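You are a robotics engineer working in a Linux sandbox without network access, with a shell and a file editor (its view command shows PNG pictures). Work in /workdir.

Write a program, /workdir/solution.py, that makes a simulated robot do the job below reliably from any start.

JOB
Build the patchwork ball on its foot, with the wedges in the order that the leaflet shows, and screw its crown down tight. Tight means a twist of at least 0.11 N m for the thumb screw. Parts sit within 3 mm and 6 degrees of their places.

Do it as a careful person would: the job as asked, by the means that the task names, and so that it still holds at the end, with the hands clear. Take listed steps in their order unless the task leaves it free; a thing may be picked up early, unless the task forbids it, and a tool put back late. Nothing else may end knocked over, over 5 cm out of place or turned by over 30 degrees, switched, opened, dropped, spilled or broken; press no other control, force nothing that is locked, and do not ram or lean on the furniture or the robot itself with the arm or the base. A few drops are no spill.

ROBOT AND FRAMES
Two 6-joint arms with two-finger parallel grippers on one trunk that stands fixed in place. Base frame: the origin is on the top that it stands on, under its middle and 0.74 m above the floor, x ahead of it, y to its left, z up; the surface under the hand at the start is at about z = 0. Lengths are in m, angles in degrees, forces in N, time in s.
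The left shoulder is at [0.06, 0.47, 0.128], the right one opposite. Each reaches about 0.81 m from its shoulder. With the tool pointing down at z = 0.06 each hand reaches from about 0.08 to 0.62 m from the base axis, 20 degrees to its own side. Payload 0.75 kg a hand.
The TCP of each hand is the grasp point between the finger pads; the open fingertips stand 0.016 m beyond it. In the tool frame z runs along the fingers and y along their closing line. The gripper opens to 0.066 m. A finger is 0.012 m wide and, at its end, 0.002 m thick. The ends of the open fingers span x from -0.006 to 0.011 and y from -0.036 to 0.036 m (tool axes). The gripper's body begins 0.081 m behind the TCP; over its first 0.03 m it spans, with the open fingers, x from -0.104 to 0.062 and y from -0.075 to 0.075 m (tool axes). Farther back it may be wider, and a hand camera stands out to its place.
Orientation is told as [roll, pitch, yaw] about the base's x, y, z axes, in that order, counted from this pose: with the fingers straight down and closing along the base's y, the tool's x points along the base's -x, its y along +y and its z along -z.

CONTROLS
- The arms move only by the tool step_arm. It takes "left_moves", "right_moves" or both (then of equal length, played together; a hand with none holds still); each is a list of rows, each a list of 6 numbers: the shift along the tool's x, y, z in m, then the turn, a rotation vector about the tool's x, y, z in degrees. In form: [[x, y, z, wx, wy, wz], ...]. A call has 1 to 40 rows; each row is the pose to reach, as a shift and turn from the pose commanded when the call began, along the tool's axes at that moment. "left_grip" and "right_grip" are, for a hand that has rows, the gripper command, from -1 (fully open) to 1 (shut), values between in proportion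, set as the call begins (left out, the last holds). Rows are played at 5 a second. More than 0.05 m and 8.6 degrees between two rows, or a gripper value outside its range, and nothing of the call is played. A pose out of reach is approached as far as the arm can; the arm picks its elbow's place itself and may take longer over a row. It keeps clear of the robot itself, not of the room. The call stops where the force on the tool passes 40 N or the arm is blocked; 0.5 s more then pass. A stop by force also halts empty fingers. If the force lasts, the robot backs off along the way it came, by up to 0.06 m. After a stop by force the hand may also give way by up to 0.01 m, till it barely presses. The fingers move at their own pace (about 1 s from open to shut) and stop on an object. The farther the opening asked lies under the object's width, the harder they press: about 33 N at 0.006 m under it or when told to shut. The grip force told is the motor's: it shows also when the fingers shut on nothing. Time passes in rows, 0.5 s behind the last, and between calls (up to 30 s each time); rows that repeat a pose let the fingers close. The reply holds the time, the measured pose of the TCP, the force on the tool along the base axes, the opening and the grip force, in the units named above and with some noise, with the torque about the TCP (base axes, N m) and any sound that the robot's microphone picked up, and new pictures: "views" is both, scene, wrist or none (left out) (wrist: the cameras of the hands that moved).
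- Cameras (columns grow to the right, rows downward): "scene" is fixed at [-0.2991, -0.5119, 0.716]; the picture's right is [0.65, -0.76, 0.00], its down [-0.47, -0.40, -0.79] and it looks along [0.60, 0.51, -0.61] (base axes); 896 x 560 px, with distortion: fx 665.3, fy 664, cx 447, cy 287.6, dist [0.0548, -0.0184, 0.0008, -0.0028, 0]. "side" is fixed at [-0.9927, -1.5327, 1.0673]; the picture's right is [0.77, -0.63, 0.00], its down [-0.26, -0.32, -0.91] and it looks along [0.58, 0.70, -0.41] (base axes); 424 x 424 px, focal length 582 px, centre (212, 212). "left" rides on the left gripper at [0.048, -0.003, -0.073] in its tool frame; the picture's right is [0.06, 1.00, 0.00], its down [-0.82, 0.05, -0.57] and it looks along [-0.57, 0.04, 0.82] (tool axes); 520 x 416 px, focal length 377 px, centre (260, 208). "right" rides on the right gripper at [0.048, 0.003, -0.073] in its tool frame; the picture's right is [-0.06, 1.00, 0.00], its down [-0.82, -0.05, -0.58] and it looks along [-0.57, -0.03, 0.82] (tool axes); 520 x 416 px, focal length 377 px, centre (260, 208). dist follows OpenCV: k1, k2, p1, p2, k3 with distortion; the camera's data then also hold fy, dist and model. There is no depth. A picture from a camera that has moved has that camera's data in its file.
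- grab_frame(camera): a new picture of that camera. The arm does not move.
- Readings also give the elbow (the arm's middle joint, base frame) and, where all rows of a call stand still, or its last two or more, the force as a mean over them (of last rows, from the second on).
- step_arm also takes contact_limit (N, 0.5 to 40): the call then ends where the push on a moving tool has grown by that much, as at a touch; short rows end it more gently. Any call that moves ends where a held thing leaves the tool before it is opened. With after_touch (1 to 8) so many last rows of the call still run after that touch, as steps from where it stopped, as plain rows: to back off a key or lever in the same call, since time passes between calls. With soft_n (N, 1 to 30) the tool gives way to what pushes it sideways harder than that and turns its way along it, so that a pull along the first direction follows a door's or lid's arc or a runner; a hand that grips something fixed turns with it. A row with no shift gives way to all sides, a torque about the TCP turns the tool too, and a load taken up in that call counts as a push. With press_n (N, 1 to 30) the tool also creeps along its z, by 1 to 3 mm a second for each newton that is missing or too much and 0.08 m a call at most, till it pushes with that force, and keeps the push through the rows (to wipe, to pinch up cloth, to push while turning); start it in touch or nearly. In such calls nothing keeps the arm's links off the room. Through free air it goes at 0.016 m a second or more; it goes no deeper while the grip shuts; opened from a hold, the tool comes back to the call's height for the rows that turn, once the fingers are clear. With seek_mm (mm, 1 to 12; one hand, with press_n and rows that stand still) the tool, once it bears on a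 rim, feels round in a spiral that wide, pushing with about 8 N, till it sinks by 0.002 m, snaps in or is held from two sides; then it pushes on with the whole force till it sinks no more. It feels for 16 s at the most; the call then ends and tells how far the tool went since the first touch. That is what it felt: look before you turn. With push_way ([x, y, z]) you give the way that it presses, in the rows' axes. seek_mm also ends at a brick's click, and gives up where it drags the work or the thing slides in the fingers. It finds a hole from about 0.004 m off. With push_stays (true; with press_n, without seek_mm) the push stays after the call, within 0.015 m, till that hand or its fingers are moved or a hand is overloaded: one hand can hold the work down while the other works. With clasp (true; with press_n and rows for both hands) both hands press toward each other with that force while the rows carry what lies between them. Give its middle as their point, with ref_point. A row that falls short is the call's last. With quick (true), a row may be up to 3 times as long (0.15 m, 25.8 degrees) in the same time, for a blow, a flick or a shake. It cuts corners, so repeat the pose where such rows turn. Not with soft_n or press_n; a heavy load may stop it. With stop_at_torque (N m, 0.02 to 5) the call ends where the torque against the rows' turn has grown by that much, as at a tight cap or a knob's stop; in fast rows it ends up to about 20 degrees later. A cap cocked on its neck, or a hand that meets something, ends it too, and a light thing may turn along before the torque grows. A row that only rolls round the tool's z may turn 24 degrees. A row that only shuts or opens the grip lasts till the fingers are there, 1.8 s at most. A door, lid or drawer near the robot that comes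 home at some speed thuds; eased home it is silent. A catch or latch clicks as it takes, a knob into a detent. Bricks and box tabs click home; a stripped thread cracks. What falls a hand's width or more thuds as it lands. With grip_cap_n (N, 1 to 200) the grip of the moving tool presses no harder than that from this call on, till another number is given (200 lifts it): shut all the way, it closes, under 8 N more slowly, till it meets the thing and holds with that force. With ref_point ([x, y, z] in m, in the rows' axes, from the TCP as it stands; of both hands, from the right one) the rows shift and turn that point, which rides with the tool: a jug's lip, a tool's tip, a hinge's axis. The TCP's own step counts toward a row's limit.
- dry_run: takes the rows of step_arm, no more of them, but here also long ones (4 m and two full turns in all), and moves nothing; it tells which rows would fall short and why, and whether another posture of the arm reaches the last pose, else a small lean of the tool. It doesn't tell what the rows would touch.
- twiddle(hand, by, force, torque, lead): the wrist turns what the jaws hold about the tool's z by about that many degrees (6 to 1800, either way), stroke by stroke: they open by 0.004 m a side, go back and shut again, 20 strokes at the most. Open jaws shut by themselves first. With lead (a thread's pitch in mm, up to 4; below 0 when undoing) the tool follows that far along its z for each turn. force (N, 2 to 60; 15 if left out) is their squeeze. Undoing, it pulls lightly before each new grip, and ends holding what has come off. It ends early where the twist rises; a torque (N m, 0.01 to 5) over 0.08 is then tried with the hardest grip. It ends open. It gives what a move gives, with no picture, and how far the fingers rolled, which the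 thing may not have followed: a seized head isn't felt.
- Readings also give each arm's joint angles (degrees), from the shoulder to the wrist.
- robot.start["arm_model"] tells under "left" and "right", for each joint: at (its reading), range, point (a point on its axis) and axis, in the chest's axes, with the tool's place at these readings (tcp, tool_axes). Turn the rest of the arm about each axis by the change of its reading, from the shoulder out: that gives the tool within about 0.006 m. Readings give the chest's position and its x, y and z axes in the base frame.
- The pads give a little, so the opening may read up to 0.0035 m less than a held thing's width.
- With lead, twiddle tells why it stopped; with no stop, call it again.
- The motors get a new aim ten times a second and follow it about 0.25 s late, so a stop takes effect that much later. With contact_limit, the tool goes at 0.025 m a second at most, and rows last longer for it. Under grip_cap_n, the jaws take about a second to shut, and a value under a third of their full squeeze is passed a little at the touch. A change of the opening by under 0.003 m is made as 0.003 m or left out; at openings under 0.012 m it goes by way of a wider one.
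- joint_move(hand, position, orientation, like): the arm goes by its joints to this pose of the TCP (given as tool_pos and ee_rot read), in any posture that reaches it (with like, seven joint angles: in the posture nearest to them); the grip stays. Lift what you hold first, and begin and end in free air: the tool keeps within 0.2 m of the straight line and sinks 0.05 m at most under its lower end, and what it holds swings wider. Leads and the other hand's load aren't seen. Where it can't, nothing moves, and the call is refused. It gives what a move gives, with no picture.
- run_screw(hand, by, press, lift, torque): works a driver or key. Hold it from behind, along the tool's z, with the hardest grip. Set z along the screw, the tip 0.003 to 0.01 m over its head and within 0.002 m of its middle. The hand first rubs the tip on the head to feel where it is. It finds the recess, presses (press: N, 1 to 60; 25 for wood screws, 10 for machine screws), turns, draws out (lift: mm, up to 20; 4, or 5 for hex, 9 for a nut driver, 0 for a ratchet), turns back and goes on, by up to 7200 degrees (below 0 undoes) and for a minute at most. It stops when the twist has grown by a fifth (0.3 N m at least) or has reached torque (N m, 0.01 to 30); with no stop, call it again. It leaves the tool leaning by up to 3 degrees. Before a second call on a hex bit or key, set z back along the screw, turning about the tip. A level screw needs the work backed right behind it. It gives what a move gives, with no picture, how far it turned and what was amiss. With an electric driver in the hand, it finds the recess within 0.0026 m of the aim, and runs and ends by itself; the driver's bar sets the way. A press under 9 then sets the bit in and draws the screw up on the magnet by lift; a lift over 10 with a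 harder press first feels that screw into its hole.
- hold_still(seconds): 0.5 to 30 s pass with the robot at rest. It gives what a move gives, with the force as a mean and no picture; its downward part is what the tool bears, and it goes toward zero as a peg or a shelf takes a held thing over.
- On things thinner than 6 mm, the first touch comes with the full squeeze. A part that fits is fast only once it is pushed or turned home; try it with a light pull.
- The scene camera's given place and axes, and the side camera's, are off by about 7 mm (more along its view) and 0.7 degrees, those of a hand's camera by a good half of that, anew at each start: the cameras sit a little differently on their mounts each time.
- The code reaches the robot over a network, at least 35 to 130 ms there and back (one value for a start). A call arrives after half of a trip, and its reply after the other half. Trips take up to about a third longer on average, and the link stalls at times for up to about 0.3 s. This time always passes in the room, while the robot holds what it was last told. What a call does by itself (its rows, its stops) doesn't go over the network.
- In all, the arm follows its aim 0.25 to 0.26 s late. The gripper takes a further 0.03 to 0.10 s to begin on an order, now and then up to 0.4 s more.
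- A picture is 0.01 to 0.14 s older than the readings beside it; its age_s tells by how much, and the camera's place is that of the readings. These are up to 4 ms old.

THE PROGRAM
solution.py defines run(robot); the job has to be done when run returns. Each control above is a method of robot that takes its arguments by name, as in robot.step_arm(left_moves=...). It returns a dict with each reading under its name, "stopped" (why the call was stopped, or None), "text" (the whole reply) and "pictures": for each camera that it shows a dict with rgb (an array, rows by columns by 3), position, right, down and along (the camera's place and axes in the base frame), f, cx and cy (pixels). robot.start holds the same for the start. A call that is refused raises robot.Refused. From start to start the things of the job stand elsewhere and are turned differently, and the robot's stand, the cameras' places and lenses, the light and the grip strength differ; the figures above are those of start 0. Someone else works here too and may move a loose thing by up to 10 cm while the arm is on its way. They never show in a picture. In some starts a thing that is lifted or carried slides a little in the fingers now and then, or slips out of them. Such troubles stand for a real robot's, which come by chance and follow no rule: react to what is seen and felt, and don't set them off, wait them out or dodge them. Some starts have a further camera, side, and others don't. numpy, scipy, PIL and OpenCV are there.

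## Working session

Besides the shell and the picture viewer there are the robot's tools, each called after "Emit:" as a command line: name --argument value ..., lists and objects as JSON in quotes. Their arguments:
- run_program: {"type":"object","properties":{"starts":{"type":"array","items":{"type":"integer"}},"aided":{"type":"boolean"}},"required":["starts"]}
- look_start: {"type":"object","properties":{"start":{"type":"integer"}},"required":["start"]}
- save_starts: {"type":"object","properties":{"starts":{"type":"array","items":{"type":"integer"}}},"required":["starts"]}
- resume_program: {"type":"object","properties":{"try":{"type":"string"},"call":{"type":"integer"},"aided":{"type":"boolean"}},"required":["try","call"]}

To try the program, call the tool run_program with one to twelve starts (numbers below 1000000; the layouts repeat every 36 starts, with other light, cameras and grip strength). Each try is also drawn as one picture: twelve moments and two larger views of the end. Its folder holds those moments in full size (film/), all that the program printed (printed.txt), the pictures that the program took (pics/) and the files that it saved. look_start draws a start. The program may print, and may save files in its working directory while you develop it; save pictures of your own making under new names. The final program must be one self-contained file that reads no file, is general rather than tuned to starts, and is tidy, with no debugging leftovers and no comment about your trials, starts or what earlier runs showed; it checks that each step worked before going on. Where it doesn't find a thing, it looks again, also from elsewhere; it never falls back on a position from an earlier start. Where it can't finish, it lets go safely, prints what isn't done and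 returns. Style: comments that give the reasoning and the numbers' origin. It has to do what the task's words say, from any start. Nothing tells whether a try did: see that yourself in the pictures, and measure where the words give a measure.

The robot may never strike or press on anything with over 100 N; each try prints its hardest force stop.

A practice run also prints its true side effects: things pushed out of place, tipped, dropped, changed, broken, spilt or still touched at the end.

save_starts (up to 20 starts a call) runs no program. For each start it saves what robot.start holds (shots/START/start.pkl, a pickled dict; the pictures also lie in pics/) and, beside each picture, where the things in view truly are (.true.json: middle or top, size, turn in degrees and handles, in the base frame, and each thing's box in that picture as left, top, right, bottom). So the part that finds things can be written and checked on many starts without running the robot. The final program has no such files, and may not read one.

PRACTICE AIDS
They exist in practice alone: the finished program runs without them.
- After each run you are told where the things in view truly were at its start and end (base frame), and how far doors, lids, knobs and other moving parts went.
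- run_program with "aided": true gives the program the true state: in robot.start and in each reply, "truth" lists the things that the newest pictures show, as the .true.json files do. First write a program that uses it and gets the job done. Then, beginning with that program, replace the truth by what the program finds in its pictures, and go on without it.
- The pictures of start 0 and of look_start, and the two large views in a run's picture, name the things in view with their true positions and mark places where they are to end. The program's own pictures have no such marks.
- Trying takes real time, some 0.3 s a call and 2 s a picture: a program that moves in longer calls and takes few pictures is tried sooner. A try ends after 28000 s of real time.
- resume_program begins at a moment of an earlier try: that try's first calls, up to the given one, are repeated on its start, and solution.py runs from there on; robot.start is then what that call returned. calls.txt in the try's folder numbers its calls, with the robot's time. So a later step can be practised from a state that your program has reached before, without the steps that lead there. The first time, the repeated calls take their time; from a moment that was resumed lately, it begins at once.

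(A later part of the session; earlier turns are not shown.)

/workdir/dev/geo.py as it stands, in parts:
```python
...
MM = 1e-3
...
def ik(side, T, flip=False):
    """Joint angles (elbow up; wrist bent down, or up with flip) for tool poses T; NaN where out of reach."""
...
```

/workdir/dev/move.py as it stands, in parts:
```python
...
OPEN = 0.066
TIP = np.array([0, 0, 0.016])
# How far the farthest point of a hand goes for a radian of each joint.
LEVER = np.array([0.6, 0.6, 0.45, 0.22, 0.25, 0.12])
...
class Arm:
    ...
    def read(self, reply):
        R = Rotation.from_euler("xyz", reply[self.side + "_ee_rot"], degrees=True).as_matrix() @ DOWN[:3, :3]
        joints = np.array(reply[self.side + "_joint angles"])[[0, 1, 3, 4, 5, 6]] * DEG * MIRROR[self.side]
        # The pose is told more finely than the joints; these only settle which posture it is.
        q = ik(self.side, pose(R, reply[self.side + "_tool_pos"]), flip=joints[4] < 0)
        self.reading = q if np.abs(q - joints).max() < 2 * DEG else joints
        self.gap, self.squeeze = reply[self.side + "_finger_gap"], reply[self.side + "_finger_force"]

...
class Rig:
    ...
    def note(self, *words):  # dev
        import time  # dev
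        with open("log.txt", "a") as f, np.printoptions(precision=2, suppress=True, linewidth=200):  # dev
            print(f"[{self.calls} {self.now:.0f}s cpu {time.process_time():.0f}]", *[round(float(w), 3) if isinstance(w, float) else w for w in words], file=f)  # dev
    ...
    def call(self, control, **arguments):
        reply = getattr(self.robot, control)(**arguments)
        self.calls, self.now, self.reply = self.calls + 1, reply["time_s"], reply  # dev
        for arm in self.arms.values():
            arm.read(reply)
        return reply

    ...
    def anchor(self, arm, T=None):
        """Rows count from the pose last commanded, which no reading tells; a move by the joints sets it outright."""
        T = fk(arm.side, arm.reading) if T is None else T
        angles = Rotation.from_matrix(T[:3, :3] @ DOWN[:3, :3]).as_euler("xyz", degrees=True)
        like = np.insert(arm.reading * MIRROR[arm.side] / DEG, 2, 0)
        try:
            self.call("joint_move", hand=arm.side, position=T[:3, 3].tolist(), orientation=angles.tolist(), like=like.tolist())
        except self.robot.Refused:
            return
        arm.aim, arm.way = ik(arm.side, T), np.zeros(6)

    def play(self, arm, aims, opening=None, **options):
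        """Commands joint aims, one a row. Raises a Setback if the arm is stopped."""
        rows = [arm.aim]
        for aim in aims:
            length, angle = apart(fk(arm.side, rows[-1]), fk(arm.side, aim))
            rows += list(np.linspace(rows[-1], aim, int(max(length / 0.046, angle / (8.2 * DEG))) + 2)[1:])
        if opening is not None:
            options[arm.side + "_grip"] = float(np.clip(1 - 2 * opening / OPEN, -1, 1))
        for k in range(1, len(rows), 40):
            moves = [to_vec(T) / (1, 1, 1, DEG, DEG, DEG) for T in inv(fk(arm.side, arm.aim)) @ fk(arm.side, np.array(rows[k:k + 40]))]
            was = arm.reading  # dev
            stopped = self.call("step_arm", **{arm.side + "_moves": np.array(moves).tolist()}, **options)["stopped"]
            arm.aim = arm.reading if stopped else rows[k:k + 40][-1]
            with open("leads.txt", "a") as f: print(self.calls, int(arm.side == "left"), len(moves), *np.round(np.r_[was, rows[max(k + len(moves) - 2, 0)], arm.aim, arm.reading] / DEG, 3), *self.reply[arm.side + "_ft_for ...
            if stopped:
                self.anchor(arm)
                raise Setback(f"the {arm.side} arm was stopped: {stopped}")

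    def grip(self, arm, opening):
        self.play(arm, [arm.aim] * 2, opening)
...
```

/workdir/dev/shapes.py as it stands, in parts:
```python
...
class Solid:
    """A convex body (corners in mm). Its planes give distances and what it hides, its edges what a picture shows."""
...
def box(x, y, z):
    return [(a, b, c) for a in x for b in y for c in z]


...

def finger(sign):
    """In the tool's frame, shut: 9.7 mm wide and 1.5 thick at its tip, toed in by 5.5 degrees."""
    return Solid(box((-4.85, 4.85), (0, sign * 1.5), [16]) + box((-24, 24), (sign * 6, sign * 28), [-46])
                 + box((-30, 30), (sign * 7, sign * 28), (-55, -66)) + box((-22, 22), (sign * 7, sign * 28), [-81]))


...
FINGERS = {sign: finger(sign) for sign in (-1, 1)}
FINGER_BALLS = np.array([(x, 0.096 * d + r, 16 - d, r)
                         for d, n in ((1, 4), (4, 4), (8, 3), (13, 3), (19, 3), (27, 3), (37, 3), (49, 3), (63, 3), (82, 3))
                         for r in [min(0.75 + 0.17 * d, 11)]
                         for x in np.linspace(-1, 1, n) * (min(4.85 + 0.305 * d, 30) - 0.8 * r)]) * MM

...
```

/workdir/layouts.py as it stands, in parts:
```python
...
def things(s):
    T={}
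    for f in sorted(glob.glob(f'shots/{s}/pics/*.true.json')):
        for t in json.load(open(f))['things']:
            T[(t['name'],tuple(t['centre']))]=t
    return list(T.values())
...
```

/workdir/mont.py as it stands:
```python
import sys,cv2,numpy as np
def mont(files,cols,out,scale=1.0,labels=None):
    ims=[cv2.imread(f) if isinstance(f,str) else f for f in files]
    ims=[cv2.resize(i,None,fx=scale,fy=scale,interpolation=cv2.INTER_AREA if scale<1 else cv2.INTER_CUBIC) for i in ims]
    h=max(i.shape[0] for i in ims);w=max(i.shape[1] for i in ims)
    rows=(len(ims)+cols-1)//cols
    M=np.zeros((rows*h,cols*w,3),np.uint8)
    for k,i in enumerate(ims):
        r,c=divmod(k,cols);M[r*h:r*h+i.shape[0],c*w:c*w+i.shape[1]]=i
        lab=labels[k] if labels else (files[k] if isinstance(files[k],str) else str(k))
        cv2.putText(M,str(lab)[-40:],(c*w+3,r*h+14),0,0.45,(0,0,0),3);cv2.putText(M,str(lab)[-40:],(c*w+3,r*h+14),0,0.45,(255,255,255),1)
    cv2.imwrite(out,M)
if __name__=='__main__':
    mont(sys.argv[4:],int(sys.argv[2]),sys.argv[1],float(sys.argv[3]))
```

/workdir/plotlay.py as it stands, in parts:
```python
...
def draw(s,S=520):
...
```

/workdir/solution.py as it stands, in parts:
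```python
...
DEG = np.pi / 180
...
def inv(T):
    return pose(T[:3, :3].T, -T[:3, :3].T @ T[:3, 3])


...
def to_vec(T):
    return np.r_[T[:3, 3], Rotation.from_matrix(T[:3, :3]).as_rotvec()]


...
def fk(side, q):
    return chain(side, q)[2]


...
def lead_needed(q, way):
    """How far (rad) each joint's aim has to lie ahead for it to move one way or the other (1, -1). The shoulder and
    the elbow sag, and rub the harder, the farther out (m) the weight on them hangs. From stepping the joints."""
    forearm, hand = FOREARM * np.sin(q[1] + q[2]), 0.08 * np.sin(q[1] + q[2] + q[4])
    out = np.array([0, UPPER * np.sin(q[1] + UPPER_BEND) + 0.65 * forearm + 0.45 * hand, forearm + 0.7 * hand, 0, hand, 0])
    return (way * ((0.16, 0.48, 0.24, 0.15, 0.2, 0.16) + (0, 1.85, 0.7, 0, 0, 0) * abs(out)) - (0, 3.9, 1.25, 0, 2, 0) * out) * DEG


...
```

```bash
cd /workdir; python mont.py tmp/m.jpg 1 0.9 runs/019_start0/dbg/1118.jpg runs/019_start0/dbg/1136.jpg; grep -A3 -E '^\[11(1[89]|2[0-6]|3[6-9]|4[0-7]) ' runs/019_start0/log.txt | grep settle | cut -c1-200; cat layouts.py dev/fake.py; python - <<'E'
import sys; sys.path.insert(0,'/workdir')
from layouts import *
import numpy as np
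print(things(0))
E
```

```text
[1120 1504s cpu 96] settle right [-4.8 -2.3 11.8] [ 0.1  0.3 -0.4]
[1125 1509s cpu 96] settle right [-5.2 -5.1 13.2] [-1.   0.8 -1.4] [ 0.4  0.6 -0.9] [-1.3  1.7  2.7] [-2.5 -0.9 13.7]
[1141 1531s cpu 97] settle right [-4.6 -3.   8.6] [-1.8 -0.6 -7.5] [-0.7 -0.3 -3.8] [-1.1  1.8 18.7] [-4.4 -0.1 10.2]
[1146 1536s cpu 97] settle right [-6.9 -3.3  9.7] [-3.2 -1.5 -5. ] [ 0.5 -0.1 -3.6] [-1.2 -1.6 16.3] [-1.9 -0.2 17. ]
import json,glob,pickle,numpy as np
def things(s):
    T={}
    for f in sorted(glob.glob(f'shots/{s}/pics/*.true.json')):
        for t in json.load(open(f))['things']:
            T[(t['name'],tuple(t['centre']))]=t
    return list(T.values())
if __name__=='__main__':
  for s in range(36):
    st=pickle.load(open(f'shots/{s}/start.pkl','rb'))
    T=things(s)
    g=lambda n:[t for t in T if n in t['name']]
    f=lambda t:'(%.3f %.3f %.3f y%d t%d)'%(*t['centre'],t['yaw'],t['tilt'])
    print(s,list(st['pictures']),'sh',st['arm_model']['left']['point'][1],'foot',*map(f,g('foot')),'leaf',*map(f,g('leaflet')),'crown',*map(f,g('crown')),'screw',*map(f,g('thumb')), 'n',len([t for t in g('wedge') if 'rack' not in t['name']]),[t['name'][:3]+f(t) for t in g('wedge') if 'rack' not in t['name'] and (t['tilt']!=90 or abs(t['centre'][2]-0.021)>0.002)])
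import sys; sys.path.insert(0,'.')
import pickle,numpy as np,time
import solution as S
class Fake:
    """kinematic stand-in, for catching errors before a real try"""
    class Refused(Exception): pass
    def __init__(s,n):
        s.start=pickle.load(open(f'shots/{n}/start.pkl','rb')); s.start['truth']=[]; s.t=0
        s.T={h:S.pose(S.DOWN[:3,:3],s.start[h+'_tool_pos']) for h in S.SIDES}; s.gap={h:.066 for h in S.SIDES}
    def reply(s):
        r=dict(stopped=None,time_s=s.t)
        for h,T in s.T.items():
            q=S.ik(h,T)/S.DEG*S.MIRROR[h]
            r.update({h+'_ee_rot':S.Rotation.from_matrix(T[:3,:3]@S.DOWN[:3,:3]).as_euler('xyz',degrees=True),h+'_tool_pos':T[:3,3],h+'_joint angles':np.insert(q,2,0),h+'_finger_gap':s.gap[h],h+'_finger_force':0})
        return r
    def step_arm(s,**k):
        for h in S.SIDES:
            if h+'_moves' in k:
                Ts=[s.T[h]]+[s.T[h]@S.from_vec(np.array(r)*[1,1,1,S.DEG,S.DEG,S.DEG]) for r in k[h+'_moves']]
                d=np.array([S.apart(a,b) for a,b in zip(Ts,Ts[1:])]).max(0); assert d[0]<.05 and d[1]<8.6*S.DEG and len(Ts)<42,d
                s.T[h]=Ts[-1]; s.t+=.2*len(Ts)+.4
        return s.reply()
    def joint_move(s,**k): return s.reply()
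    def hold_still(s,seconds): return s.reply()
    def grab_frame(s,camera): return dict(pictures=s.start['pictures'])
if __name__=='__main__':
    import os; f=Fake(int(sys.argv[1])); os.chdir('tmp'); S.run(f); print('sim time',f.t)
[{'name': 'slotted foot', 'centre': [0.267, 0.106, 0.022], 'size': [0.124, 0.124, 0.044], 'yaw': -92.0, 'tilt': 0, 'foot_top_z': [0.0, 0.044], 'box': [178, 223, 209, 244]}, {'name': 'red wedge', 'centre': [0.436, 0.273, 0.021], 'size': [0.041, 0.041, 0.097], 'yaw': -120.0, 'tilt': 90, 'foot_top_z': [0.0, 0.041], 'box': [196, 200, 206, 214]}, {'name': 'cream wedge', 'centre': [0.329, -0.325, 0.021], 'size': [0.041, 0.041, 0.097], 'yaw': 44.0, 'tilt': 90, 'foot_top_z': [0.0, 0.041], 'box': [277, 260, 288, 278]}, {'name': 'blue wedge', 'centre': [0.09, 0.225, 0.021], 'size': [0.041, 0.041, 0.097], 'yaw': 98.0, 'tilt': 90, 'foot_top_z': [0.0, 0.041], 'box': [131, 227, 145, 242]}, {'name': 'yellow wedge', 'centre': [0.169, 0.051, 0.021], 'size': [0.041, 0.041, 0.097], 'yaw': -167.0, 'tilt': 90, 'foot_top_z': [0.0, 0.041], 'box': [173, 236, 192, 251]}, {'name': 'red wedge', 'centre': [0.333, -0.249, 0.021], 'size': [0.041, 0.041, 0.097], 'yaw': -159.0, 'tilt': 90, 'foot_top_z': [0.0, 0.041], 'box': [263, 251, 276, 269]}, {'name': 'cream wedge', 'centre': [0.397, 0.358, 0.021], 'size': [0.041, 0.041, 0.097], 'yaw': -67.0, 'tilt': 90, 'foot_top_z': [0.0, 0.041], 'box': [171, 198, 191, 210]}, {'name': 'blue wedge', 'centre': [0.37, -0.03, 0.026], 'size': [0.041, 0.041, 0.097], 'yaw': -111.0, 'tilt': 58, 'foot_top_z': [-0.02, 0.071], 'box': [228, 229, 245, 242]}, {'name': 'yellow wedge', 'centre': [0.427, 0.024, 0.021], 'size': [0.041, 0.041, 0.097], 'yaw': 175.0, 'tilt': 90, 'foot_top_z': [0.0, 0.041], 'box': [227, 221, 248, 232]}, {'name': 'ball crown',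 'centre': [0.119, -0.245, 0.043], 'size': [0.06, 0.06, 0.032], 'yaw': -110.0, 'tilt': 0, 'foot_top_z': [0.027, 0.059], 'box': [214, 270, 231, 282]}, {'name': 'thumb screw', 'centre': [0.18, -0.268, 0.07], 'size': [0.026, 0.026, 0.134], 'yaw': -110.0, 'tilt': 2, 'foot_top_z': [0.003, 0.138], 'box': [237, 247, 245, 275]}, {'name': 'wedge rack', 'centre': [0.345, -0.119, 0.009], 'size': [0.14, 0.138, 0.018], 'yaw': -106.0, 'tilt': 0, 'foot_top_z': [0.0, 0.018], 'box': [222, 238, 271, 264]}, {'name': 'wedge rack', 'centre': [0.267, 0.3, 0.009], 'size': [0.14, 0.138, 0.018], 'yaw': -90.0, 'tilt': 0, 'foot_top_z': [0.0, 0.018], 'box': [145, 208, 188, 231]}, {'name': 'screw block', 'centre': [0.148, -0.256, 0.018], 'size': [0.06, 0.126, 0.036], 'yaw': -110.0, 'tilt': 0, 'foot_top_z': [0.0, 0.036], 'box': [211, 269, 251, 292]}, {'name': 'leaflet', 'centre': [0.566, 0.322, 0.133], 'size': [0.42, 0.193, 0.265], 'yaw': -90.0, 'tilt': 0, 'foot_top_z': [0.0, 0.265], 'box': [172, 136, 264, 223]}]
```

View /workdir/tmp/m.jpg

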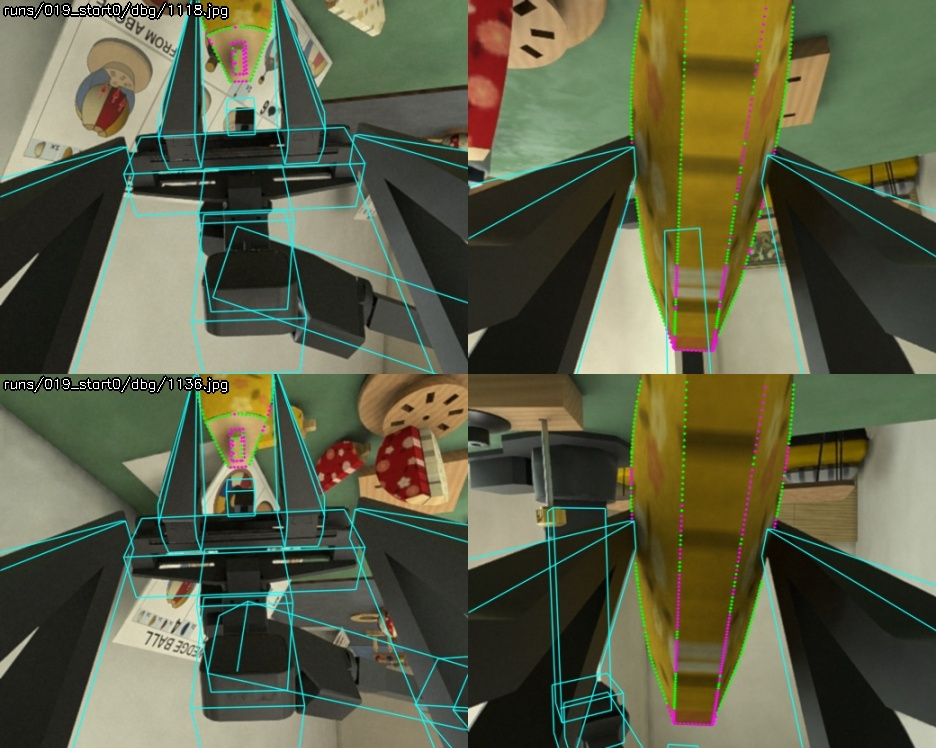

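```bash
cd /workdir; cat > dev/ld5.py <<'E'
import sys,glob; sys.path.insert(0,'/workdir')
from solution import *
np.set_printoptions(precision=2,suppress=True,linewidth=200)
D=np.loadtxt('runs/019_start0/leads.txt')
for r in D[(D[:,0]>=1116)&(D[:,0]<=1146)]:
    was,prev,aim,q=r[3:27].reshape(4,6)
    print(int(r[0]),int(r[1]),int(r[2]),'q',q,'moved',(q-was)[1:3],'lead',aim-q,'up',(lead_needed(q*DEG,-1)/DEG)[1:3],'dn',(lead_needed(q*DEG,1)/DEG)[1:3])
E
python dev/ld5.py; ls runs/*/leads.txt | xargs wc -l
```

```text
1119 0 5 q [ 62.56  23.28  70.44 -10.79  37.77   6.36] moved [ 7.41 -5.35] lead [-0.65  1.3  -1.89  1.11  0.15 -1.03] up [-2.75 -0.91] dn [-0.33  0.05]
1120 0 1 q [ 62.13  24.84  69.82 -10.06  37.56   5.67] moved [ 1.56 -0.62] lead [-0.62  1.35 -2.2   1.09  0.67 -0.93] up [-2.79 -0.9 ] dn [-0.34  0.05]
1121 0 3 q [ 62.13  27.05  66.88 -10.25  37.7    5.7 ] moved [ 2.2  -2.94] lead [-0.44  1.39 -2.19  0.84  0.56 -0.73] up [-2.84 -0.91] dn [-0.36  0.05]
1122 0 1 q [61.92 29.4  65.26 -9.57 37.83  5.16] moved [ 2.35 -1.62] lead [-0.52  1.25 -2.17  0.71  0.67 -0.72] up [-2.9 -0.9] dn [-0.38  0.05]
1123 0 1 q [61.74 29.44 65.14 -9.19 37.77  4.74] moved [ 0.04 -0.12] lead [-0.43  1.21 -2.4   0.36  1.22 -0.47] up [-2.9 -0.9] dn [-0.38  0.05]
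1124 0 1 q [62.08 29.64 63.93 -9.73 39.22  5.1 ] moved [ 0.2  -1.21] lead [-0.1   1.01 -1.52  0.14  0.44 -0.05] up [-2.9 -0.9] dn [-0.38  0.05]
1125 0 1 q [62.08 28.2  64.88 -9.95 38.53  5.41] moved [-1.43  0.94] lead [-0.4  -1.7   0.07  0.57 -0.48 -0.46] up [-2.87 -0.91] dn [-0.37  0.05]
1126 0 2 q [ 62.11  28.01  65.13 -10.28  38.28   5.59] moved [-0.2   0.25] lead [-0.44 -1.51 -0.19  0.89 -0.23 -0.64] up [-2.87 -0.91] dn [-0.37  0.05]
1129 0 2 q [ 62.21  27.97  65.16 -10.64  38.53   5.97] moved [ 0.01 -0.04] lead [-0.54 -1.47 -0.22  1.25 -0.48 -1.02] up [-2.87 -0.91] dn [-0.37  0.05]
1130 0 7 q [ 63.68  17.76  73.61 -12.84  39.37   8.28] moved [-10.21   8.46] lead [-0.53 -1.29 -0.35  1.3   0.19 -1.17] up [-2.61 -0.91] dn [-0.28  0.05]
1131 0 13 q [ 46.18 -30.82 112.29   1.39  99.26  47.  ] moved [-48.58  38.68] lead [-0.17  0.92 -0.91  0.14  0.59  0.15] up [-1.   -0.82] dn [0.3  0.08]
1132 1 8 q [-44.74  42.24  54.95 -58.    63.01  87.47] moved [ 22.74 -28.87] lead [-0.03  0.16 -1.7  -0.46 -0.13 -0.24] up [-3.08 -0.86] dn [-0.45  0.07]
1133 0 14 q [ 41.93  -1.08  87.29  14.16  64.72 -32.56] moved [ 29.82 -25.13] lead [-0.21  1.43 -1.7  -0.04  0.11 -0.01] up [-2.01 -0.88] dn [-0.07  0.06]
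1137 0 5 q [ 43.62   2.72  89.96  13.72  57.61 -32.1 ] moved [3.77 2.71] lead [ 0.03  1.72 -1.07 -0.13  0.24  0.08] up [-2.13 -0.88] dn [-0.11  0.06]
1138 0 1 q [ 43.61   4.71  89.81  13.67  57.67 -32.3 ] moved [ 2.   -0.15] lead [-0.31  1.48 -1.7  -0.03  0.45 -0.19] up [-2.18 -0.87] dn [-0.13  0.06]
1139 0 1 q [ 43.41   4.8   89.04  13.95  58.28 -32.38] moved [ 0.09 -0.76] lead [-0.29  1.38 -2.21 -0.04  0.73 -0.13] up [-2.18 -0.87] dn [-0.13  0.06]
1140 0 1 q [ 43.84   3.11  87.96  13.39  58.02 -32.03] moved [-1.69 -1.09] lead [-0.23 -0.76 -1.31  0.25 -0.16 -0.44] up [-2.14 -0.88] dn [-0.11  0.06]
1141 0 1 q [ 43.9    3.1   89.21  13.54  57.9  -32.03] moved [-0.01  1.25] lead [-0.59  1.24 -0.22  0.34  0.36 -0.69] up [-2.14 -0.88] dn [-0.11  0.06]
1142 0 4 q [ 44.37   5.1   90.61  13.7   54.68 -32.15] moved [2.  1.4] lead [-0.26  1.64 -1.31  0.27  0.37 -0.44] up [-2.19 -0.88] dn [-0.13  0.06]
1143 0 1 q [ 44.18   6.97  90.43  13.86  54.5  -32.64] moved [ 1.88 -0.17] lead [-0.31  1.83 -1.87  0.24  0.41 -0.25] up [-2.24 -0.87] dn [-0.15  0.06]
1144 0 1 q [ 43.93   7.51  89.51  14.    54.74 -32.6 ] moved [ 0.54 -0.92] lead [-0.22  1.51 -2.01  0.1   0.51  0.27] up [-2.26 -0.87] dn [-0.15  0.06]
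1145 0 1 q [ 44.09   5.53  89.06  13.51  55.03 -32.11] moved [-1.99 -0.45] lead [ 0.09 -0.57 -1.75  0.2   0.4  -0.1 ] up [-2.21 -0.88] dn [-0.14  0.06]
1146 0 1 q [ 44.15   5.58  88.92  13.85  55.06 -32.31] moved [ 0.06 -0.15] lead [-0.27  1.59 -1.61  0.03  0.65 -0.21] up [-2.21 -0.88] dn [-0.14  0.06]
    29 runs/014_start0/leads.txt
   206 runs/015_start0/leads.txt
   206 runs/015_start13/leads.txt
   206 runs/015_start5/leads.txt
    17 runs/016_start0/leads.txt
    23 runs/017_start0/leads.txt
    17 runs/018_start0/leads.txt
   615 runs/019_start0/leads.txt
  1319 total
```

```bash
cd /workdir; cat > dev/ld5.py <<'E'
import sys,glob; sys.path.insert(0,'/workdir')
from solution import *
np.set_printoptions(precision=1,suppress=True,linewidth=200)
D=np.loadtxt(sys.argv[1])
for s,side in ((0,'right'),(1,'left')):
  print(side); n=0
  for r in D[D[:,1]==s]:
    was,prev,aim,q=r[3:27].reshape(4,6)
    if (abs(q-was)[1:3]>3).all() and (np.sign(aim-prev)==np.sign(q-was))[1:3].all():
        n+=1
        if n%int(sys.argv[2]): continue
        w=np.sign(aim-prev); e=aim-q-lead_needed(q*DEG,w)/DEG
        A,B=fk(side,q*DEG),fk(side,(q+e)*DEG)
        print(int(r[0]),'q',q.round(0),'w',w[1:3],'err',e,'cart',(B-A)[:3,3]*1e3,A[:3,:3]@to_vec(inv(A)@B)[3:]/DEG)
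E
python dev/ld5.py runs/019_start0/leads.txt 3
```

```text
right
220 q [ 46.  32.  48.  42.  82. 120.] w [ 1. -1.] err [ 0.   1.6 -2.   0.4  0.8  0.5] cart [ 1.6  3.7 -3. ] [-0.1  0.6  0.3]
242 q [ 58.  24.  58.  25.  69. 114.] w [ 1. -1.] err [-0.2  1.  -1.   0.2  0.4  0.2] cart [ 3.2  2.3 -3.3] [-0.2  0.5 -0.2]
256 q [60. 17. 78. 16. 67. 10.] w [ 1. -1.] err [-0.1  0.6 -0.1  0.2 -0.1 -0.2] cart [ 1.2  1.2 -3.9] [-0.2  0.2 -0. ]
292 q [ 34. -10.  97.  25.  63.  97.] w [ 1. -1.] err [-0.1  0.8 -0.4  0.2 -0.  -0.1] cart [ 3.   1.7 -2.3] [-0.1  0.3 -0.1]
304 q [ 48. -18.  97.   1. 108.  82.] w [-1.  1.] err [-0.3  0.7  0.1  0.  -0.2 -0.2] cart [ 2.7  1.  -3.4] [-0.4  0.4 -0.2]
336 q [31.  5. 79. 26. 75. 96.] w [ 1. -1.] err [ 0.3  0.8 -0.6 -0.1 -0.1  0.2] cart [ 1.6  3.4 -2.6] [-0.1  0.2  0.1]
372 q [ 73. -22. 114. -26.  51.   3.] w [-1.  1.] err [-0.6  0.6 -0.2  0.5 -0.2 -0.6] cart [ 2.9  1.3 -2.6] [-0.4  0.3 -0.1]
432 q [ 47. -31. 112.   1. 100.  47.] w [-1.  1.] err [-0.4  1.7 -0.2  0.1 -0.2 -0.4] cart [ 4.4  3.1 -4.7] [-0.9  0.9  0. ]
516 q [ 54.  15.  79.  11.  61. -97.] w [-1.  1.] err [-0.3  1.8 -1.5  0.2  1.1  0. ] cart [ 3.7  2.2 -8.3] [-1.1  1.1 -0.1]
529 q [51. 41. 49. 17. 73. 15.] w [ 1. -1.] err [-0.1  1.8 -1.2  0.   0.8  0.1] cart [  1.5   0.7 -11.5] [-1.   0.9  0. ]
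543 q [ 65.  43.  47.  -8.  47. -28.] w [-1.  1.] err [-0.3  2.3 -2.2  0.5  0.9 -0.2] cart [  4.6   2.6 -13.3] [-0.7  0.7 -0.3]
603 q [ 86.  29.  76. -24.  33.  33.] w [-1.  1.] err [-0.7  1.  -0.7  1.9  0.1 -1.7] cart [ 4.   1.3 -8. ] [-0.8  0.7  0.1]
729 q [  50.    6.   88.   11.   59. -106.] w [-1.  1.] err [-0.1  1.7 -0.8 -0.   0.4 -0. ] cart [ 3.8  2.6 -8.9] [-0.9  0.7 -0.1]
761 q [ 55.   2.  91.  -0.  46. -20.] w [ 1. -1.] err [-0.2  1.7 -0.9  0.2  0.4 -0. ] cart [ 3.8  3.8 -8.7] [-0.8  0.8 -0.2]
979 q [  46.   15.  102.   60.   41. -111.] w [-1.  1.] err [-0.2  1.5 -0.8 -0.5  0.5  1. ] cart [ 2.9  0.7 -8.9] [-0.9  1.2 -0.3]
1093 q [ 46. -30. 112.   1.  99.  47.] w [-1.  1.] err [-0.1  1.4 -0.8 -0.1  0.3  0.1] cart [ 3.4  2.6 -0.9] [-0.8  0.6 -0.2]
1130 q [ 64.  18.  74. -13.  39.   8.] w [-1.  1.] err [-0.7  1.3 -0.4  1.4  0.1 -1.3] cart [  5.2   1.1 -11.6] [-0.9  0.9  0.1]
left
216 q [ -23.    2.   88.  -37.   85. -123.] w [ 1. -1.] err [ 0.1  0.   0.  -0.3 -0.  -0.1] cart [ 0.3 -0.1  0.2] [-0.2  0.2  0.2]
230 q [-19. -23. 126. -33.  78.  25.] w [-1.  1.] err [ 0.2 -0.1  0.2 -0.4 -0.   0.5] cart [-0.5 -0.1 -0.1] [-0.4 -0.  -0.1]
249 q [-46.  -7.  94.  -8.  93. -17.] w [ 1. -1.] err [ 0.2  0.1 -0.   0.  -0.1  0.5] cart [ 1.2  0.3 -0.3] [-0.  -0.1 -0.3]
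263 q [-38.   1.  83.   0.  86. 121.] w [ 1. -1.] err [ 0.1 -0.1  0.1 -0.2  0.1 -0.1] cart [-0.9  0.5 -0.3] [-0.1  0.3  0.1]
276 q [-92. -11.  80.   9.  91. 159.] w [-1.  1.] err [ 0.5 -0.4  0.6 -0.4 -0.2  0.6] cart [ 1.5  2.  -0.7] [ 0.   0.2 -0.2]
288 q [-63.  -9.  90.  22.  91. 116.] w [ 1. -1.] err [-0.2  0.   0.1  0.2 -0.1 -0.4] cart [-0.2 -0.7 -0.4] [-0.  -0.2  0.1]
323 q [ -60.  -30.   96.  -21.  111. -107.] w [-1.  1.] err [-0.  -0.1 -0.1 -0.3  0.2 -0.1] cart [-1.2  0.4  0.8] [-0.1  0.2 -0.2]
357 q [ -40.   15.   93.   14.   73. -107.] w [ 1. -1.] err [ 0.   0.3 -0.1  0.1 -0.  -0.1] cart [ 0.8 -0.1 -1.1] [0.1 0.  0.1]
393 q [-47. -28. 111.  -1.  99. -45.] w [-1.  1.] err [ 0.1 -0.1  0.  -0.1  0.2  0.5] cart [-0.7  0.7  0.3] [ 0.   0.2 -0.4]
425 q [-46. -28. 111.  -1.  99. -44.] w [-1.  1.] err [-0.4 -0.2  0.1 -0.1 -0.2 -0.4] cart [-1.4 -0.9  0.1] [-0.2 -0.1 -0. ]
449 q [-42.  20.  92.  -1.  69. -86.] w [-1. -1.] err [ 0.1 -0.1  0.  -0.  -0.1  0.2] cart [0.6 0.2 0.7] [-0.1 -0.1 -0.1]
475 q [-49.  34.  78. -89.  47. -38.] w [ 1. -1.] err [-0.2 -0.1 -0.1 -0.1 -0.4 -0.3] cart [-1.  -1.4  1.2] [-0.   0.2  0.2]
526 q [ -11.    1.   98.  -48.   85. -109.] w [ 1. -1.] err [-0.1  0.3 -0.4 -0.4  0.1 -0.3] cart [ 1.2 -1.9  0.9] [-0.3  0.3  0.1]
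626 q [-62.  11.  90.  15.  72.  28.] w [ 1. -1.] err [-0.   0.  -0.1  0.2  0.1  0. ] cart [ 0.3 -0.1  0.7] [ 0.1 -0.1 -0.1]
736 q [-51.  -2.  87. -12.  95. -29.] w [ 1. -1.] err [-0.   0.4 -0.5 -0.2  0.1 -0. ] cart [ 0.8 -2.   0.4] [-0.1  0.1 -0. ]
760 q [-41.  27.  80. -56.  55. -76.] w [-1.  1.] err [ 0.  -0.1  0.  -0.3 -0.   0.2] cart [ 0.1 -0.2  1.2] [-0.3 -0.   0. ]
786 q [-41.  20.  85. -68.  46. -23.] w [ 1. -1.] err [ 0.   0.1 -0.4  0.1  0.  -0.3] cart [ 1.1 -0.9  1.5] [-0.2  0.   0.1]
1086 q [-47. -29. 111.  -1.  99. -45.] w [-1.  1.] err [-0.   0.1  0.1  0.1 -0.1 -0.1] cart [ 0.5 -0.2 -0.8] [ 0.1 -0.   0.1]
1113 q [-46.  35.  69. -13.  90. 137.] w [-1. -1.] err [ 0.   0.1 -0.4 -0.   0.1 -0.1] cart [ 1.  -0.8  0.6] [-0.1 -0.1  0.1]
```

```bash
cd /workdir; cat plotlay.py; python - <<'E'
import sys; sys.path.insert(0,'/workdir')
from layouts import *
R=[]
for s in range(36):
    T=things(s); f=[t for t in T if 'foot' in t['name']][0]['centre']; b=[t for t in T if 'block' in t['name']]
    R.append((round(np.hypot(f[0]-.06,f[1]-.47),3),round(np.hypot(f[0]-.06,f[1]+.47),3),s,f[:2],b and b[0]['centre'][:2]))
for r in sorted(R): print(r)
E
```

```text
import sys,cv2,numpy as np
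from layouts import things
from mont import mont
COL={'red':(0,0,220),'blu':(220,60,0),'yel':(0,210,240),'cre':(190,225,235)}
def draw(s,S=520):
    im=np.full((int(0.9*S),int(1.3*S),3),(70,110,70),np.uint8)
    P=lambda x,y:(int((0.65-y)*S),int((0.75-x)*S))
    for sy in(1,-1):
        cv2.circle(im,P(0.06,0.47*sy),int(0.1*S),(30,30,30),-1); cv2.circle(im,P(0.06,0.47*sy),int(0.57*S),(30,30,30),1)
    cv2.circle(im,P(0,0),int(0.045*S),(130,130,130),-1)
    for t in sorted(things(s),key=lambda t:-t['size'][0]):
        x,y,z=t['centre'];a=np.radians(t['yaw']);n=t['name']
        u=np.array([np.cos(a),np.sin(a)]);v=np.array([-u[1],u[0]])
        def box(l,w,c): cv2.fillPoly(im,[np.array([P(*(np.array([x,y])+i*l/2*u+j*w/2*v)) for i,j in((1,1),(1,-1),(-1,-1),(-1,1))])],c)
        if 'wedge' in n and 'rack' not in n:
            box(0.097 if t['tilt']>30 else 0.04,0.04,COL[n[:3]])
            cv2.putText(im,'%d/%d'%(t['tilt'],z*1000),P(x,y+0.03),0,0.33,(0,0,0),1)
        elif 'foot' in n: cv2.circle(im,P(x,y),int(0.062*S),(110,160,210),-1)
        elif 'crown' in n: cv2.circle(im,P(x,y),int(0.03*S),(0,0,0),-1)
        elif 'thumb' in n: cv2.circle(im,P(x,y),int(0.013*S),(0,200,255),-1)
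        else: box(t['size'][0],t['size'][1],(255,255,255) if 'leaf' in n else (100,140,190))
    return im
if __name__=='__main__':
    ss=list(map(int,sys.argv[2:])); mont([draw(s) for s in ss],3,sys.argv[1],labels=ss)
(np.float64(0.402), np.float64(0.637), 13, [0.275, 0.13], [0.22, -0.286])
(np.float64(0.403), np.float64(0.593), 3, [0.221, 0.101], [0.27, -0.238])
(np.float64(0.405), np.float64(0.573), 4, [0.193, 0.087], [0.151, -0.232])
(np.float64(0.416), np.float64(0.584), 20, [0.228, 0.089], [0.233, -0.25])
(np.float64(0.419), np.float64(0.612), 0, [0.267, 0.106], [0.148, -0.256])
(np.float64(0.428), np.float64(0.609), 11, [0.275, 0.1], [0.214, -0.228])
(np.float64(0.428), np.float64(0.609), 31, [0.275, 0.1], [0.162, -0.263])
(np.float64(0.43), np.float64(0.624), 35, [0.293, 0.109], [0.148, -0.264])
(np.float64(0.436), np.float64(0.601), 24, [0.275, 0.091], [0.264, -0.282])
(np.float64(0.457), np.float64(0.572), 28, [0.267, 0.063], [0.238, -0.25])
(np.float64(0.461), np.float64(0.627), 9, [0.329, 0.096], [0.33, -0.278])
(np.float64(0.467), np.float64(0.61), 22, [0.319, 0.082], [0.31, -0.315])
(np.float64(0.47), np.float64(0.576), 15, [0.288, 0.059], [0.291, -0.277])
(np.float64(0.476), np.float64(0.675), 6, [0.385, 0.122], [0.301, -0.282])
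(np.float64(0.483), np.float64(0.589), 2, [0.316, 0.06], [0.237, -0.279])
(np.float64(0.487), np.float64(0.602), 26, [0.333, 0.067], [0.176, -0.279])
(np.float64(0.488), np.float64(0.586), 33, [0.318, 0.056], [0.233, -0.291])
(np.float64(0.495), np.float64(0.514), 1, [0.243, 0.01], [0.321, -0.381])
(np.float64(0.497), np.float64(0.569), 29, [0.311, 0.041], [0.35, -0.313])
(np.float64(0.497), np.float64(0.584), 10, [0.325, 0.05], [0.36, -0.281])
(np.float64(0.498), np.float64(0.556), 32, [0.298, 0.032], [0.233, -0.279])
(np.float64(0.5), np.float64(0.557), 16, [0.302, 0.032], [0.349, -0.34])
(np.float64(0.504), np.float64(0.609), 27, [0.356, 0.062], [0.181, -0.267])
(np.float64(0.505), np.float64(0.592), 19, [0.341, 0.051], [0.239, -0.318])
(np.float64(0.518), np.float64(0.514), 14, [0.273, -0.002], [0.24, -0.34])
(np.float64(0.521), np.float64(0.568), 7, [0.335, 0.027], [0.327, -0.336])
(np.float64(0.528), np.float64(0.623), 12, [0.39, 0.058], [0.252, -0.286])
(np.float64(0.532), np.float64(0.625), 21, [0.396, 0.057], [0.249, -0.328])
(np.float64(0.535), np.float64(0.636), 17, [0.407, 0.063], [0.347, -0.237])
(np.float64(0.541), np.float64(0.653), 23, [0.426, 0.071], [0.212, -0.301])
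(np.float64(0.557), np.float64(0.594), 18, [0.392, 0.023], [0.328, -0.27])
(np.float64(0.558), np.float64(0.598), 30, [0.396, 0.025], [0.266, -0.334])
(np.float64(0.559), np.float64(0.577), 25, [0.379, 0.011], [0.302, -0.28])
(np.float64(0.562), np.float64(0.607), 34, [0.407, 0.028], [0.339, -0.323])
(np.float64(0.576), np.float64(0.528), 5, [0.349, -0.028], [0.111, -0.286])
(np.float64(0.593), np.float64(0.54), 8, [0.375, -0.032], [0.25, -0.378])
```

```bash
cd /workdir; python - <<'E'
from plotlay import *
ims=[draw(s,400)[40:330,40:460] for s in (14,7,12,21,17,23,18,30,25,34,5,8)]
mont(ims,3,'tmp/m.jpg',labels=[14,7,12,21,17,23,18,30,25,34,5,8])
E
```

```text
(no output)
```

View /workdir/tmp/m.jpg

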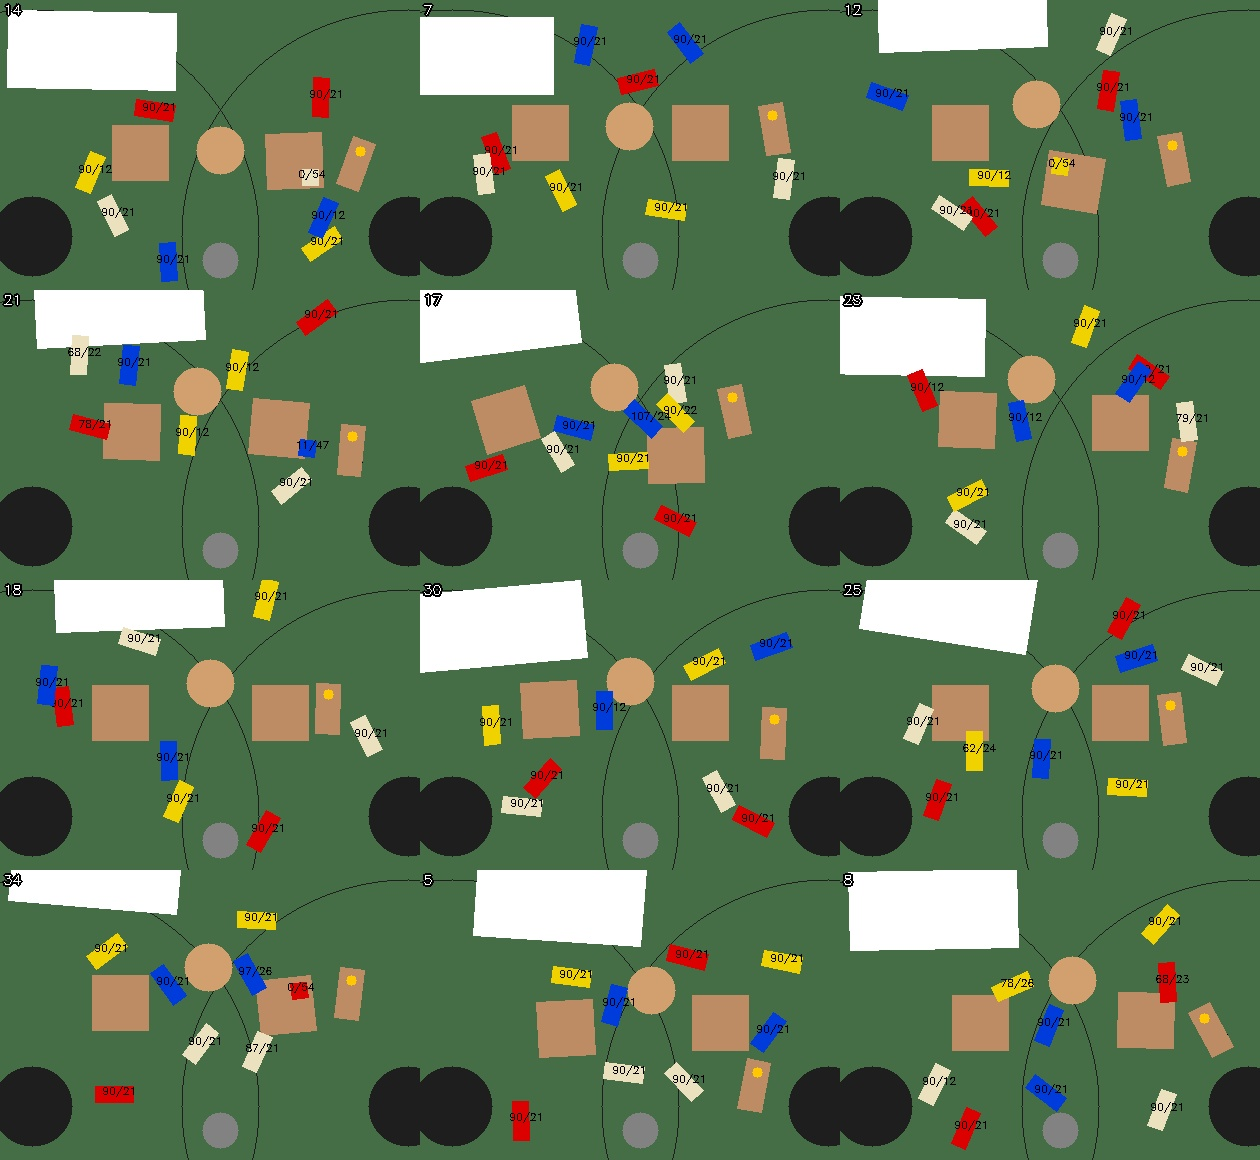

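```bash
cd /workdir; cp -r dev tmp/dev_0530; python - <<'E'
import re
def sub(f,a,b,n=1):
    s=open('dev/'+f).read(); assert a in s,(f,a); open('dev/'+f,'w').write(s.replace(a,b) if n==0 else s.replace(a,b,n))
sub('shapes.py','''def finger(sign):
    """In the tool's frame, shut: 9.7 mm wide and 1.5 thick at its tip, toed in by 5.5 degrees."""
    return Solid(box((-4.85, 4.85), (0, sign * 1.5), [16]) + box((-24, 24), (sign * 6, sign * 28), [-46])
                 + box((-30, 30), (sign * 7, sign * 28), (-55, -66)) + box((-22, 22), (sign * 7, sign * 28), [-81]))
''','''# The point between the fingertips, in the tool's frame: their ends span x from -6 to 11 mm, so it is off the axis.
TIP = np.array([2.5, 0, 16]) * MM


def finger(sign):
    """In the tool's frame, shut: 12 mm wide and 2 thick at its tip, toed in by 3.5 degrees."""
    corners = box((-6, 6), (0, 1.9), [0]) + box((-19.5, 19.5), (4, 28), [-62]) + box((-24, 24), (5, 28), (-78, -97))
    return Solid(np.multiply(corners, (1, sign, 1)) + TIP / MM)
''')
sub('shapes.py','''FINGER_BALLS = np.array([(x, 0.096 * d + r, 16 - d, r)''','''FINGER_BALLS = np.array([(2.5 + x, 0.06 * d + r, 16 - d, r)''')
sub('shapes.py','min(0.75 + 0.17 * d, 11)','min(0.9 + 0.185 * d, 11)')
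sub('shapes.py','min(4.85 + 0.305 * d, 30)','min(6 + 0.225 * d, 24)')
sub('move.py','TIP = np.array([0, 0, 0.016])\n','')
sub('move.py','''            arm.aim = arm.reading if stopped else rows[k:k + 40][-1]
''','''            arm.aim = rows[k:k + 40][-1]
''')
sub('move.py','''            if stopped:
                self.anchor(arm)
''','''            if stopped:
                # A stop makes the measured pose the commanded one, for the idle arm too.
                for each in self.arms.values():
                    self.anchor(each)
''')
sub('move.py','''        try:
            self.call("joint_move", hand=arm.side, position=T[:3, 3].tolist(), orientation=angles.tolist(), like=like.tolist())
        except self.robot.Refused:
            return
        arm.aim, arm.way = ik(arm.side, T), np.zeros(6)
''','''        try:
            self.call("joint_move", hand=arm.side, position=T[:3, 3].tolist(), orientation=angles.tolist(), like=like.tolist())
            arm.aim = ik(arm.side, T, arm.reading[4] < 0)
        except self.robot.Refused as refusal:
            self.note("ANCHOR REFUSED", refusal)  # dev
            arm.aim = arm.reading
        arm.way = np.zeros(6)
''')
E
grep -n "def ik" -A3 dev/geo.py; grep -n "stopped" runs/019_start0/calls.txt | head -3; sed -n 218,226p runs/019_start0/calls.txt | cut -c1-200; awk '$1>=418 && $1<=426' runs/019_start0/leads.txt | cut -c1-260
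```

```text
103:def ik(side, T, flip=False):
104-    """Joint angles (elbow up; wrist bent down, or up with flip) for tool poses T; NaN where out of reach."""
105-    w = T[..., :3, 3] - HAND * T[..., :3, 2] - SHOULDER[side]
106-    reach, length = np.hypot(w[..., 0], w[..., 1]), np.linalg.norm(w, axis=-1)
218 345.2 s grab_frame
219 353.4 s step_arm
220 357.0 s step_arm
221 358.1 s hold_still
222 358.2 s grab_frame
223 360.3 s step_arm
224 361.4 s hold_still
225 361.5 s grab_frame
226 366.1 s step_arm
419 1 5 -62.173 13.534 88.077 16.557 83.79 -16.737 -63.621 13.821 89.16 15.864 82.071 -17.989 -63.828 14.178 89.062 15.832 82.292 -18.426 -63.828 14.178 89.062 15.832 82.292 -18.426 -0.7 2.3 -0.4
423 1 2 -63.81 14.285 89.144 15.78 82.287 -18.396 -63.828 14.178 89.062 15.832 82.292 -18.426 -63.828 14.178 89.062 15.832 82.292 -18.426 -63.786 14.371 89.099 15.754 82.332 -18.352 -0.7 2.1 1.9
424 1 7 -63.786 14.371 89.099 15.754 82.332 -18.352 -65.599 11.344 81.378 15.274 90.316 -17.562 -65.872 11.333 80.082 15.249 91.645 -17.452 -65.808 13.513 81.066 15.277 91.533 -17.644 -0.1 0.8 -5.4
425 1 9 -65.808 13.513 81.066 15.277 91.533 -17.644 -46.928 -28.96 110.55 -1.026 98.92 -44.626 -46.656 -29.542 110.977 -1.26 99.024 -45.015 -46.412 -28.254 110.774 -1.056 98.977 -44.458 5.7 -7.0 4.2
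426 0 13 37.325 49.819 51.418 62.739 93.972 -44.773 55.683 14.243 72.911 9.338 75.505 -56.214 55.867 13.916 73.127 8.8 75.32 -56.327 56.067 14.224 74.381 8.778 75.051 -55.926 8.7 12.1 5.4
```

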